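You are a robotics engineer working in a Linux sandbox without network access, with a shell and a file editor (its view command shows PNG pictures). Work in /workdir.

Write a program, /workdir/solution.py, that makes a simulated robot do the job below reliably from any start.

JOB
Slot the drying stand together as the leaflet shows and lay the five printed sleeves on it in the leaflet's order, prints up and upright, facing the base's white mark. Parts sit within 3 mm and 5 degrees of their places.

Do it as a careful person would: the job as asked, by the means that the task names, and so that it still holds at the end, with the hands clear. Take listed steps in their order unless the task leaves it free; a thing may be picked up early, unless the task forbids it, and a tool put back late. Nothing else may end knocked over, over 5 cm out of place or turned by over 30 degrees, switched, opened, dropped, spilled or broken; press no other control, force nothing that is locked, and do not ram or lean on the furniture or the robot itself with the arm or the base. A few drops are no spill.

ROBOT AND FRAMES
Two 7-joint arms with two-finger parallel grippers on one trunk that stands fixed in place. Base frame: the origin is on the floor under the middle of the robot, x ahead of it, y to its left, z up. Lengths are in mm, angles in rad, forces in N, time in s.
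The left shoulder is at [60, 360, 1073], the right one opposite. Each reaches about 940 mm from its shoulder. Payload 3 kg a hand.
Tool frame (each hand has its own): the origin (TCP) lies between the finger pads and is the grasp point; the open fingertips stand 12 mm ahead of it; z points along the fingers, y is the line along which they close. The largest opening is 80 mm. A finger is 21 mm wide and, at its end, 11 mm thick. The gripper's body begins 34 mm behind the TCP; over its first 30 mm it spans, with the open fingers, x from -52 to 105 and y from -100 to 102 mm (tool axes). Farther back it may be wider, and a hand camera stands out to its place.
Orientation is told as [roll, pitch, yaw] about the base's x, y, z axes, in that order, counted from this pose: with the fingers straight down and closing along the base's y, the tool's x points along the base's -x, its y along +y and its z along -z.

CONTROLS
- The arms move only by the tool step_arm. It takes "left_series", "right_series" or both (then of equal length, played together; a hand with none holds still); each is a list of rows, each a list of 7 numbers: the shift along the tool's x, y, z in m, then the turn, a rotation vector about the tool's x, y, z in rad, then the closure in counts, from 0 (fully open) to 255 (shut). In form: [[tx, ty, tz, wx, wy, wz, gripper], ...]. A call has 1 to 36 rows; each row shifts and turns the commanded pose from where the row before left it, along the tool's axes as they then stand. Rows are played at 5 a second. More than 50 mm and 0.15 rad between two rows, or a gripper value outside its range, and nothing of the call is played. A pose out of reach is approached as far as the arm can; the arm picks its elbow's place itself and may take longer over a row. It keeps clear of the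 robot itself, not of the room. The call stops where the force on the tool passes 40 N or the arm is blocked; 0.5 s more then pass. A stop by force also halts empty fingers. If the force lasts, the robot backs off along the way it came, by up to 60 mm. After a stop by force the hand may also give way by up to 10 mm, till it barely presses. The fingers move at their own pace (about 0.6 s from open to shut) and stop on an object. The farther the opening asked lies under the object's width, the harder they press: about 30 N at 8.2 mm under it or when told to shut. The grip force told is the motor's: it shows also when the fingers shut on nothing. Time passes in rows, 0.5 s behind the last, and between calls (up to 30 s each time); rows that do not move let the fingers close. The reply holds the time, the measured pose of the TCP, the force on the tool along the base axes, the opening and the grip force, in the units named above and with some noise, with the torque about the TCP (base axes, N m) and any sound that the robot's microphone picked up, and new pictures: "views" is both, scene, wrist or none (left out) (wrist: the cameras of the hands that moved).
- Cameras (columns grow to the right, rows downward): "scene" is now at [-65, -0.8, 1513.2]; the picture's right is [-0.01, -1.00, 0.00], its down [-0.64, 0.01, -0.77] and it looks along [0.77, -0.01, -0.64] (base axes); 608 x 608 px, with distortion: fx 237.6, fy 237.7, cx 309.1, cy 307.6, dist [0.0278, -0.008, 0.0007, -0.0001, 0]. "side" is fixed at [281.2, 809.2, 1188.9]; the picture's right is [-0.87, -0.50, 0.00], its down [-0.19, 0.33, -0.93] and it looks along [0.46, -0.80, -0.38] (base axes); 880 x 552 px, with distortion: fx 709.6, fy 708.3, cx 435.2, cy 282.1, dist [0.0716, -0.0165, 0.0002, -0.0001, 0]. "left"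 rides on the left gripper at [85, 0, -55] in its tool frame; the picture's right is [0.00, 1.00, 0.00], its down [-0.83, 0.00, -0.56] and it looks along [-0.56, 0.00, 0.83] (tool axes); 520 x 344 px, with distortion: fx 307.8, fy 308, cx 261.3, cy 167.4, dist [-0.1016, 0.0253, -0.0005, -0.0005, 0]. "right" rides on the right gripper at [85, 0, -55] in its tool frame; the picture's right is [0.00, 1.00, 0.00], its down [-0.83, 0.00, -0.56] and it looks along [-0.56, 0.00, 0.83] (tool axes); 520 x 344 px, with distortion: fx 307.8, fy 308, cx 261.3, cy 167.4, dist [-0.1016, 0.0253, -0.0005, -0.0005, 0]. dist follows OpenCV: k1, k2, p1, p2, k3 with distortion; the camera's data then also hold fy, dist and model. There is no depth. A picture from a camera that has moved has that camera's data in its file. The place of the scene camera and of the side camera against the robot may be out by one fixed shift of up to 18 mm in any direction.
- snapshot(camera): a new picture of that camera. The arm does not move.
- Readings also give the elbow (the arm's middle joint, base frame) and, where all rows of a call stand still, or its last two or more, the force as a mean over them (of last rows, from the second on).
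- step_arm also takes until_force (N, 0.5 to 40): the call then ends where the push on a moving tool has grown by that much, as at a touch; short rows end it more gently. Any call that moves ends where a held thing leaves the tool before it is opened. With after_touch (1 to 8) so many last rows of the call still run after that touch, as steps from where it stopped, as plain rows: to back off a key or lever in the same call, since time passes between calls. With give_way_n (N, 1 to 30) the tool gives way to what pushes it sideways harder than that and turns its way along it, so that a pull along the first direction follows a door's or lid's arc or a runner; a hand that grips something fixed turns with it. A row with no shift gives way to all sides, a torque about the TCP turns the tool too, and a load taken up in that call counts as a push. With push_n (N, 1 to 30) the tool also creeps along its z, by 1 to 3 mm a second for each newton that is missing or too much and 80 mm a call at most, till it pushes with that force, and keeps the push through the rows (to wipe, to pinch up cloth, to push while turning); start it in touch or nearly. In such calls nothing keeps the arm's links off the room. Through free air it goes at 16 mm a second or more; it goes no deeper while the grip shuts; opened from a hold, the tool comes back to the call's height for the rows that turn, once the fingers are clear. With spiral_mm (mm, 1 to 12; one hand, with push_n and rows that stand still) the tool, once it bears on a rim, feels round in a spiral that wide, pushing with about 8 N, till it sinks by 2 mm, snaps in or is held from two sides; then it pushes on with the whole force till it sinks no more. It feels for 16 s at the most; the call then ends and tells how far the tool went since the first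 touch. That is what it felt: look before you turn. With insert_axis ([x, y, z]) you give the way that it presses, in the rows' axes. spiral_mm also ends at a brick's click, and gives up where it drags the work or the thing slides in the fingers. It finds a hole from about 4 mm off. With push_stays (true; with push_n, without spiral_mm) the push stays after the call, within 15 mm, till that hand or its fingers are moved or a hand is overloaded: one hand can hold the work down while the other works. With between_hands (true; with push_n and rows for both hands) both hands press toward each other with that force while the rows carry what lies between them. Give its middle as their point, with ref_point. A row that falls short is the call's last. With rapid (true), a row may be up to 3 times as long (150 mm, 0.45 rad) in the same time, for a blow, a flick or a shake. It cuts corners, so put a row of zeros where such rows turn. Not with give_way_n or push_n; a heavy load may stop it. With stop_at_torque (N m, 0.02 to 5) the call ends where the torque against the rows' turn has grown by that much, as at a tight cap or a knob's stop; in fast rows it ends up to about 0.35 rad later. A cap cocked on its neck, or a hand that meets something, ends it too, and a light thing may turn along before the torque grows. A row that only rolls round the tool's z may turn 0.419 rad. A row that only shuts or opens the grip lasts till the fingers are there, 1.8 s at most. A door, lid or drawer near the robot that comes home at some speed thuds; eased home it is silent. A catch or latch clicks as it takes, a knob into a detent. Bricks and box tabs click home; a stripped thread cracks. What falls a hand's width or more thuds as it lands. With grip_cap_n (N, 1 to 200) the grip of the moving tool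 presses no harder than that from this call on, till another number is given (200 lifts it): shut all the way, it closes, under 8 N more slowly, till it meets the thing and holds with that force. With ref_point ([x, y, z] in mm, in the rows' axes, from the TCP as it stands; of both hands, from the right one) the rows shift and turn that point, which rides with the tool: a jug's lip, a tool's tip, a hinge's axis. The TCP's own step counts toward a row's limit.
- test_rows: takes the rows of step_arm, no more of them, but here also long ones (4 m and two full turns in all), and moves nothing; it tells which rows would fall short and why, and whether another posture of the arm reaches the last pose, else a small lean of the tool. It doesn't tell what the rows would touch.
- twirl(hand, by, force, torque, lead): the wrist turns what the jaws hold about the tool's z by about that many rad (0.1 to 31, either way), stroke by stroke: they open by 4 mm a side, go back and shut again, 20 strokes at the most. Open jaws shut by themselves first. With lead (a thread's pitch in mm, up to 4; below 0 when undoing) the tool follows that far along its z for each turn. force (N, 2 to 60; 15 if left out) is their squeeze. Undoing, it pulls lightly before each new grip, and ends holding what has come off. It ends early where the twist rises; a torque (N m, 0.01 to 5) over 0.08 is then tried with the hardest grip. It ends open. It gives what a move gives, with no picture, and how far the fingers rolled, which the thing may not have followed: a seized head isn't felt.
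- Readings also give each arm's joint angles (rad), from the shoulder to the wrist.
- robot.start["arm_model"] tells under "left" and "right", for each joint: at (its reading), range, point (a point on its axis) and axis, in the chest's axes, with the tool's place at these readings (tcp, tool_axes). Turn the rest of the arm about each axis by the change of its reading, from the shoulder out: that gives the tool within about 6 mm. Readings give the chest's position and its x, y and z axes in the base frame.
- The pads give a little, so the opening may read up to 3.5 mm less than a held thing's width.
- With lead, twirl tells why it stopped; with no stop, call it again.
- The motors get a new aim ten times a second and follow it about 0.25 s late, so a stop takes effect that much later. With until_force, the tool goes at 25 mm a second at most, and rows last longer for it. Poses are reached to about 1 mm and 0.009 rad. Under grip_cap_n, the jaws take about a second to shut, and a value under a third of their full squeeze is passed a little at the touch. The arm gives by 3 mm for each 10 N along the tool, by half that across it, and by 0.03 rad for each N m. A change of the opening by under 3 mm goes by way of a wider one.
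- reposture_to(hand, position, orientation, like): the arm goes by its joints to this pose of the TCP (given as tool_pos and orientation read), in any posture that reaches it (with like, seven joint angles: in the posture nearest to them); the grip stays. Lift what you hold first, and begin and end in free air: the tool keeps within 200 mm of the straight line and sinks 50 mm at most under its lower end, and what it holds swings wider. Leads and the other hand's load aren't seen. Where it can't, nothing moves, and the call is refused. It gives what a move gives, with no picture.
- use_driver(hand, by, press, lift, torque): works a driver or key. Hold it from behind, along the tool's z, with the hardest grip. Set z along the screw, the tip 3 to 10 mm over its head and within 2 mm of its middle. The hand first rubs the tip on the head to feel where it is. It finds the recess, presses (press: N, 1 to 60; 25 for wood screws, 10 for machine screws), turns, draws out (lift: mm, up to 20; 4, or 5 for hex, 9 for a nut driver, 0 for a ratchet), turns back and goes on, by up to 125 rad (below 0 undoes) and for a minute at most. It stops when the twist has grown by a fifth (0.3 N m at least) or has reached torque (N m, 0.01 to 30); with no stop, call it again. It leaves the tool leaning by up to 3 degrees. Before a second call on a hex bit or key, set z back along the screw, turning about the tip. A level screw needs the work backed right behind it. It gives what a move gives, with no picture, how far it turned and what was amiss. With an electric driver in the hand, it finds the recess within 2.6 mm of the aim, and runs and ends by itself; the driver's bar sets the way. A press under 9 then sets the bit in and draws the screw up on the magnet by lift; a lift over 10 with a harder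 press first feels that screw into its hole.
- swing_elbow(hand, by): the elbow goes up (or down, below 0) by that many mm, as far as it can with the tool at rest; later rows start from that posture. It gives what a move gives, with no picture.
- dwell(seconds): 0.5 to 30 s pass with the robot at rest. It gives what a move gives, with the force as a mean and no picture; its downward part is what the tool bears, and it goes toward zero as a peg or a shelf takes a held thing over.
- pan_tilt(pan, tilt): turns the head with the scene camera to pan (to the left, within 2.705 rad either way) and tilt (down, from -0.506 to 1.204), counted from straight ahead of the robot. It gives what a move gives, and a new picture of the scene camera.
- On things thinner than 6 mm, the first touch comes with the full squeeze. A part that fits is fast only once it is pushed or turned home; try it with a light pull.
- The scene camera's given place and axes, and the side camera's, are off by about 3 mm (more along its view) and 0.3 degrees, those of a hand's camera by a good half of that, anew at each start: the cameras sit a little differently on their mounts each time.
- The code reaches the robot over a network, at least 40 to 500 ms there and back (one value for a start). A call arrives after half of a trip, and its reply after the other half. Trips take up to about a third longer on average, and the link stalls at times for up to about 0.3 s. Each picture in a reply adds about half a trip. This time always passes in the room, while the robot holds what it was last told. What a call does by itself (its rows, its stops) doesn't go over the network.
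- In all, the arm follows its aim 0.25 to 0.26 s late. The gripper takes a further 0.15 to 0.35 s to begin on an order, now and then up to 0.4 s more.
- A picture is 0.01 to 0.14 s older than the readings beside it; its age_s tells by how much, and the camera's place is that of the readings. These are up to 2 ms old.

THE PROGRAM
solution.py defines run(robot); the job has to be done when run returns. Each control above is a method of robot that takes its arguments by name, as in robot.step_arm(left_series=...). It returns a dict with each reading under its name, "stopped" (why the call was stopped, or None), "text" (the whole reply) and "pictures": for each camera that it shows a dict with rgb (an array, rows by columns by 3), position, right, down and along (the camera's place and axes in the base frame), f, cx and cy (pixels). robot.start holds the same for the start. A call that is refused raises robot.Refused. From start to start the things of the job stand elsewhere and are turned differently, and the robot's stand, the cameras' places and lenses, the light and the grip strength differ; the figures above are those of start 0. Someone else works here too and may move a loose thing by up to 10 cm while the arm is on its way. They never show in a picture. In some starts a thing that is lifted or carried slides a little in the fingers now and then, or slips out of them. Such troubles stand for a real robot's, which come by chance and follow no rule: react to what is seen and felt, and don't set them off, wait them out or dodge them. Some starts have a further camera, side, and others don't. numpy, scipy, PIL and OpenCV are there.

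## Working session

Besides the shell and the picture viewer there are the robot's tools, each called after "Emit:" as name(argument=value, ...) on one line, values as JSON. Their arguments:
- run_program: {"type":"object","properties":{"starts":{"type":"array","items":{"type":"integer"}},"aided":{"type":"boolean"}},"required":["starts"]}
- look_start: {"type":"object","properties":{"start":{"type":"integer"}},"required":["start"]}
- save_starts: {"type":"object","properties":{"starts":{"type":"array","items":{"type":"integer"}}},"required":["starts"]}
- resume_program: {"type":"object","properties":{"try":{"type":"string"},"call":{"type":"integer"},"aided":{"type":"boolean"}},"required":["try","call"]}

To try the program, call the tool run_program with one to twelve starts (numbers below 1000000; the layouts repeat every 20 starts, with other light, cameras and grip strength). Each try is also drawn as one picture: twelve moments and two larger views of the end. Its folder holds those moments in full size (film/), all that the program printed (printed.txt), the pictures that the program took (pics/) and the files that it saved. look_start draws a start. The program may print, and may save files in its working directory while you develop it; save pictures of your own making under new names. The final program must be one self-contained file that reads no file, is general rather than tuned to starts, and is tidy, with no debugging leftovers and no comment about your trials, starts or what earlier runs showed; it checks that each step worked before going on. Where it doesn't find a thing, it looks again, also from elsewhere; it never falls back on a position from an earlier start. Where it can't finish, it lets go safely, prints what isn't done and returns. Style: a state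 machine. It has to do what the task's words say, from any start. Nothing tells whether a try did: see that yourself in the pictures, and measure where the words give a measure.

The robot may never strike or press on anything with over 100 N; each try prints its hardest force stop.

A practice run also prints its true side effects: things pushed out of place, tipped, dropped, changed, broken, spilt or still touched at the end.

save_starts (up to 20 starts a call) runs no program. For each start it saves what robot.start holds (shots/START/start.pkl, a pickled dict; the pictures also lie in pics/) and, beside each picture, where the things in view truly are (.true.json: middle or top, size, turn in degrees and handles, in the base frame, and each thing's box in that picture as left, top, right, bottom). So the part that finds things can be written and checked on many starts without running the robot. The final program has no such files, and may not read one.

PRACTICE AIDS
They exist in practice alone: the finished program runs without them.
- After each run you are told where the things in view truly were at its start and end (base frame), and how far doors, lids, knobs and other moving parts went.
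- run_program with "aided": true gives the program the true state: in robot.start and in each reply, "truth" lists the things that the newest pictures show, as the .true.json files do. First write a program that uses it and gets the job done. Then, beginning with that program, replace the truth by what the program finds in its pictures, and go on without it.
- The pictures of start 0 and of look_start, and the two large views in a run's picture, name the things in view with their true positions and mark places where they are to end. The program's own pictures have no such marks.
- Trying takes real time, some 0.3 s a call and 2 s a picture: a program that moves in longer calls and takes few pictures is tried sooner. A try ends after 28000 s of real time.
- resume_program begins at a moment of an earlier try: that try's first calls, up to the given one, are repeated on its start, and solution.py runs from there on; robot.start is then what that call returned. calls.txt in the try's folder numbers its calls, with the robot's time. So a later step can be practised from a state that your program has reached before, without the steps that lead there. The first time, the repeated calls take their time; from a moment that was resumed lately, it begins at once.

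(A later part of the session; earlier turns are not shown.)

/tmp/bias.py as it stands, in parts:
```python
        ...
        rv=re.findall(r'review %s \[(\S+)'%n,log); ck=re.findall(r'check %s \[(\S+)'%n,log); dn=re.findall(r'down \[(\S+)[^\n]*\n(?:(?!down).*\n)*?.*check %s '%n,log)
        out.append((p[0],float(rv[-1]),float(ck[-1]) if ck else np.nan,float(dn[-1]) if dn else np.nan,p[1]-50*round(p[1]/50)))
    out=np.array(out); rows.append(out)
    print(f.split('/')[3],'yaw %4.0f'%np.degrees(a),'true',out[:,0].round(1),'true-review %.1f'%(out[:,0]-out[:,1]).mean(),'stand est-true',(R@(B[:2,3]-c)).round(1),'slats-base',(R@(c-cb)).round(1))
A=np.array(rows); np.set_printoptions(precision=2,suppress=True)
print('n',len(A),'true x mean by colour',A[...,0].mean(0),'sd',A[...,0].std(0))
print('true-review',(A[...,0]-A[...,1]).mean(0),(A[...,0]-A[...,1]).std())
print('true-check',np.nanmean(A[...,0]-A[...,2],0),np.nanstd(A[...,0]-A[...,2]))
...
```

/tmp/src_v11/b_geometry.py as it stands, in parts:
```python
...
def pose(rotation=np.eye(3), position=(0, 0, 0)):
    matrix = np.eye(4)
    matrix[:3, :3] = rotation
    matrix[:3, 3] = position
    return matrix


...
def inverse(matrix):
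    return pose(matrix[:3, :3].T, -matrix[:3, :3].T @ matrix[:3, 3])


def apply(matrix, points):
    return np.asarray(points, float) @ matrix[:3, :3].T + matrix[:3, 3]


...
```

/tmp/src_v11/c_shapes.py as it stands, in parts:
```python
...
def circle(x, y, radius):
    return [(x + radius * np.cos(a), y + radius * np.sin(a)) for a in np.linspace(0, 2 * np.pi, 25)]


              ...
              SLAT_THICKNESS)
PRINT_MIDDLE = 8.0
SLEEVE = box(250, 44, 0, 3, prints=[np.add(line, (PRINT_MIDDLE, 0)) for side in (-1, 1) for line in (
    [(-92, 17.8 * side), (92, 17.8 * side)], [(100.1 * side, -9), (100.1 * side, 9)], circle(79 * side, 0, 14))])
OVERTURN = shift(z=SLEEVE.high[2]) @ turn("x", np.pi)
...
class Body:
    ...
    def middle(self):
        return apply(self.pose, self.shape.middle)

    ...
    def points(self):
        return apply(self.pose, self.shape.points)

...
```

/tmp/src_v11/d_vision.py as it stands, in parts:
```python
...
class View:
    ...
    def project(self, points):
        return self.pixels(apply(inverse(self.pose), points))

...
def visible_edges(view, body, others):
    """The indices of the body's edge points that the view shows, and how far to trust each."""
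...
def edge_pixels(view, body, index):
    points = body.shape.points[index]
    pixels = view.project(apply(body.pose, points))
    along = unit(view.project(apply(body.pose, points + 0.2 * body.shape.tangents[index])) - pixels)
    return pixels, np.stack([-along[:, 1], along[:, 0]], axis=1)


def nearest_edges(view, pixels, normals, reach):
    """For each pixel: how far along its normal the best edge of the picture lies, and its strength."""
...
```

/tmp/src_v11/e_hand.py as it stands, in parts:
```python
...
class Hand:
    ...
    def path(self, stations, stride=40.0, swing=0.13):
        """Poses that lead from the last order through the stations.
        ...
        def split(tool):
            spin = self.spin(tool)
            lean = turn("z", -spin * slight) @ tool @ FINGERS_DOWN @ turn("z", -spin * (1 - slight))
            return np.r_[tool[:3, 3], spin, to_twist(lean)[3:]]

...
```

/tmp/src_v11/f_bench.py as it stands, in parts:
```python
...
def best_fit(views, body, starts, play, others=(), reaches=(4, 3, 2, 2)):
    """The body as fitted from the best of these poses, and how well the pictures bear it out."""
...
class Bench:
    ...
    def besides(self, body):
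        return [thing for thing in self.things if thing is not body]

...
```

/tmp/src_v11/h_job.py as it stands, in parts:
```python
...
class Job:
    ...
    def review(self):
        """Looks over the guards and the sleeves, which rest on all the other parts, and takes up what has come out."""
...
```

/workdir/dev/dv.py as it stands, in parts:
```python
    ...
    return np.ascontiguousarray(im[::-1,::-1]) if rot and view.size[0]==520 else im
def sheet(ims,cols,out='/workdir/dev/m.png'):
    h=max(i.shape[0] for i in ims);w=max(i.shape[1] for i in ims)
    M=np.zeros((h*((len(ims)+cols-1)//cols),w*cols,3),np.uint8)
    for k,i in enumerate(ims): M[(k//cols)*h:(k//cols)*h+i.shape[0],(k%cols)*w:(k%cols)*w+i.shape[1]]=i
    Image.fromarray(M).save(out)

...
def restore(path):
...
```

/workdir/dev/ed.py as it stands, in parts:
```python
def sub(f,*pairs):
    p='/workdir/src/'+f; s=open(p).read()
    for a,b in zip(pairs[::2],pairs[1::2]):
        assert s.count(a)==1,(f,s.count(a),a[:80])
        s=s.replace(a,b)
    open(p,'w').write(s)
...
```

```bash
cd /workdir && sed -i 's/        out.append((p\[0\],float(rv\[-1\])/        out.append((p[0],float(rv[-1]) if rv else np.nan/; s/^    print(f.split/    0 and print(f.split/; s/(A\[...,0\]-A\[...,1\]).mean(0),(A\[...,0\]-A\[...,1\]).std()/np.nanmean(A[...,0]-A[...,1],0),np.nanstd(A[...,0]-A[...,1])/' /tmp/bias.py && python3 /tmp/bias.py; cat > /tmp/pm.py <<'E'
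import sys,glob
sys.path.insert(0,'/workdir/dev')
from dv import *
debug.f=open('/tmp/dbg.txt','w')
# residual of each cross edge / ring of the sleeve's model along its length, after the usual fit
res={}
fs=sorted(glob.glob('/workdir/runs/0[34]*/*review.pkl'))[::2]
for f in fs:
    b,views,_,D=restore(f)
    for part in [p for p in b.fixed if p.shape is SLEEVE]:
        found,share=best_fit(views,part,[part.pose],[2,2,2,.03,.02,.02],b.besides(part))
        for v in views:
            idx,tr=visible_edges(v,found,b.besides(part))
            if not len(idx): continue
            px,n=edge_pixels(v,found,idx); off,st=nearest_edges(v,px,n,2)
            P=SLEEVE.points[idx]; T=SLEEVE.tangents[idx]
            rate=np.sum((v.project(apply(found.pose,P+[.1,0,0]))-px)*n,1)/.1
            ok=(np.abs(T[:,0])<.4)&(st>2*v.faint)&(np.abs(off)<1.8)
            for p,o,r,t in zip(P[ok],off[ok],rate[ok],tr[ok]):
                x=p[0]; key=(round(x) if abs(x)>124 or abs(abs(x-8)-100.1)<.05 else ('ring',round((x-8)/28-.5*0)*0+int(np.sign(x-8))*(93 if abs(x-8)>79 else 65)),round(p[2]))
                res.setdefault(str(key),[]).append(o/r)
for k,v in sorted(res.items()): print(k,len(v),np.percentile(v,[25,50,75]).round(2))
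E
timeout 550 python3 /tmp/pm.py
```

```text
n 73 true x mean by colour [55.95 52.74 57.47 55.26 53.97] sd [120.6  118.13 122.29 119.07 118.45]
true-review [0.37 0.4  0.58 0.52 0.57] 0.3783410922757222
true-check [0.48 0.37 0.57 0.61 0.6 ] 0.42774291558081134
true-down [0.29 0.64 0.75 0.86 0.66] 1.0045425291426233 down 0.01193979933110368 0.7175056079078573
y [3.12 2.45 3.98 2.17 3.28] 5.671720214522179
(('ring', -65), 3) 1419 [0.02 0.12 0.24]
(('ring', -93), 3) 1412 [-0.31 -0.14  0.  ]
(('ring', 65), 3) 1440 [-0.75 -0.54 -0.34]
(('ring', 93), 3) 1440 [-0.4  -0.2  -0.01]
(-125, 0) 1021 [0.4  0.54 0.73]
(-125, 2) 282 [-0.37  0.49  1.05]
(-125, 3) 4828 [0.02 0.19 0.39]
(-92, 3) 2127 [-0.1  -0.01  0.09]
(108, 3) 2160 [-0.36 -0.18 -0.05]
(125, 0) 539 [-0.25 -0.07  0.08]
(125, 2) 246 [-2.9  -0.68  0.23]
(125, 3) 4828 [0.11 0.3  0.48]
```

```bash
cd /workdir && grep -n "PRINT_MIDDLE" src/*.py && cat > /tmp/pm2.py <<'E'
import sys,glob
sys.path.insert(0,'/workdir/dev')
from dv import *
from multiprocessing import Pool
debug.f=open('/tmp/dbg.txt','w')
def one(f):
    b,views,_,D=restore(f); T=D['truth']
    sl={t['name'].split()[0]:t for t in T if 'printed' in t['name']}; st=[t for t in T if t['name'] in('stand base','cross bearer','toothed rail','side guard')]
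    P=[p for p in b.fixed if p.shape is SLEEVE]
    if len(sl)<5 or len(st)<8 or len(P)<5: return None
    c=np.mean([t['centre'][:2] for t in st],0); cb=np.array([t['centre'][:2] for t in st if t['name']=='stand base'][0]); R=b.base.pose[:2,:2].T
    out=[]
    for part in P:
        found,share=best_fit(views,part,[part.pose],[2,2,2,.03,.02,.02],b.besides(part))
        e=apply(inverse(b.base.pose),found.middle); t=np.array(sl[part.name]['centre'][:2])
        out.append([(R@(t-c))[0],(R@(t-cb))[0],e[0],(R@(t-found.middle[:2]))[0],(R@(b.base.pose[:2,3]-c))[0],(R@(b.base.pose[:2,3]-cb))[0],share])
    return out
with Pool(6) as p: A=np.array([r for r in p.map(one,sorted(glob.glob('/workdir/runs/0[234]*/*review.pkl'))) if r]).reshape(-1,7)
print(len(A),'true(slats) true(base) est true-est(world) stand-slats stand-base share'); print(A.mean(0).round(2),A.std(0).round(2))
print('true-est rel slats %.2f sd %.2f; rel base %.2f'%((A[:,0]-A[:,2]).mean(),(A[:,0]-A[:,2]).std(),(A[:,1]-A[:,2]).mean()))
E
nproc; timeout 280 python3 /tmp/pm2.py; python3 - <<'E'
import sys; sys.path.insert(0,'dev')
from ed import *
sub('c_shapes.py','PRINT_MIDDLE = 8.0','PRINT_MIDDLE = 7.5','[(100.1 * side, -9), (100.1 * side, 9)], circle(79 * side, 0, 14)','[(100 * side, -9), (100 * side, 9)], circle(78.8 * side, 0, 14.1)')
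E
timeout 280 python3 /tmp/pm2.py
```

```text
src/c_shapes.py:117:PRINT_MIDDLE = 8.0
src/c_shapes.py:118:SLEEVE = box(250, 44, 0, 3, prints=[np.add(line, (PRINT_MIDDLE, 0)) for side in (-1, 1) for line in (
src/f_bench.py:102:    pivots = {RAIL: [0], SLEEVE: [0, PRINT_MIDDLE]}.get(part.shape, [])
2
255 true(slats) true(base) est true-est(world) stand-slats stand-base share
[0.66 0.79 0.13 0.38 0.15 0.28 0.96] [0.72 0.79 0.64 0.35 0.22 0.5  0.02]
true-est rel slats 0.53 sd 0.36; rel base 0.66
255 true(slats) true(base) est true-est(world) stand-slats stand-base share
[0.66 0.79 0.48 0.03 0.15 0.28 0.96] [0.72 0.79 0.63 0.35 0.22 0.5  0.02]
true-est rel slats 0.19 sd 0.35; rel base 0.31
```

```bash
cd /workdir && python3 - <<'E'
import glob,cv2,numpy as np
fs=sorted(glob.glob('/workdir/runs/046_start201/pics/*_left.png')+glob.glob('/workdir/runs/046_start201/pics/*_right.png'),key=lambda f:int(f.split('/')[-1].split('_')[0]))
fs=fs[-27:-7]
tiles=[]
for f in fs:
    im=cv2.resize(cv2.imread(f)[::-1,::-1],None,fx=.75,fy=.75); cv2.putText(im,f.split('/')[-1][:-4],(5,250),0,0.7,(0,255,255),2); tiles.append(im)
cv2.imwrite('/tmp/s201.jpg',np.vstack([np.hstack(tiles[i:i+4]) for i in range(0,20,4)]))
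E
sed -n 350,440p runs/046_start201/calls.txt | awk '{printf "%s:%s%s ", $1,$2,substr($4,1,1)}'
```

```text
350:551.3s 351:553.5s 352:554.2s 353:555.0s 354:555.8s 355:556.8s 356:558.1s 357:559.3s 358:560.5s 359:561.2s 360:562.0s 361:565.3s 362:565.3t 363:567.4s 364:569.0r 365:570.4s 366:571.1s 367:573.9s 368:574.6s 369:576.5s 370:578.6s 371:580.0s 372:581.9s 373:583.0s 374:584.4s 375:585.8s 376:585.9t 377:588.9s 378:589.6s 379:589.7t 380:593.0s 381:593.8s 382:596.6s 383:596.7t 384:597.7s 385:599.0r 386:602.0s 387:602.7s 388:602.8t 389:605.0s 390:605.8s 391:623.9s 392:625.1s 393:625.1t 394:627.4s 395:628.6r 396:631.8s 397:632.5s 398:635.3s 399:636.1s 400:636.8s 401:638.4s 402:639.5s 403:640.9s 404:643.9s 405:644.5t 406:648.1s 407:649.3s 408:650.1s 409:650.9s 410:653.6s 411:654.4s 412:656.6s 413:657.3s 414:658.3s 415:659.9s 416:661.0s 417:662.2s 418:663.0s 419:663.8s 420:667.8s 421:669.0s 422:669.0t 423:672.0s 424:672.8s 425:675.5s 426:676.3s 427:677.9s 428:680.0s 429:681.3s 430:684.5s 431:685.2t 432:688.6s 433:689.4s 434:690.2s 435:692.8s 436:693.6s 437:694.4s 438:695.1s 439:697.3s 440:698.1s 
```

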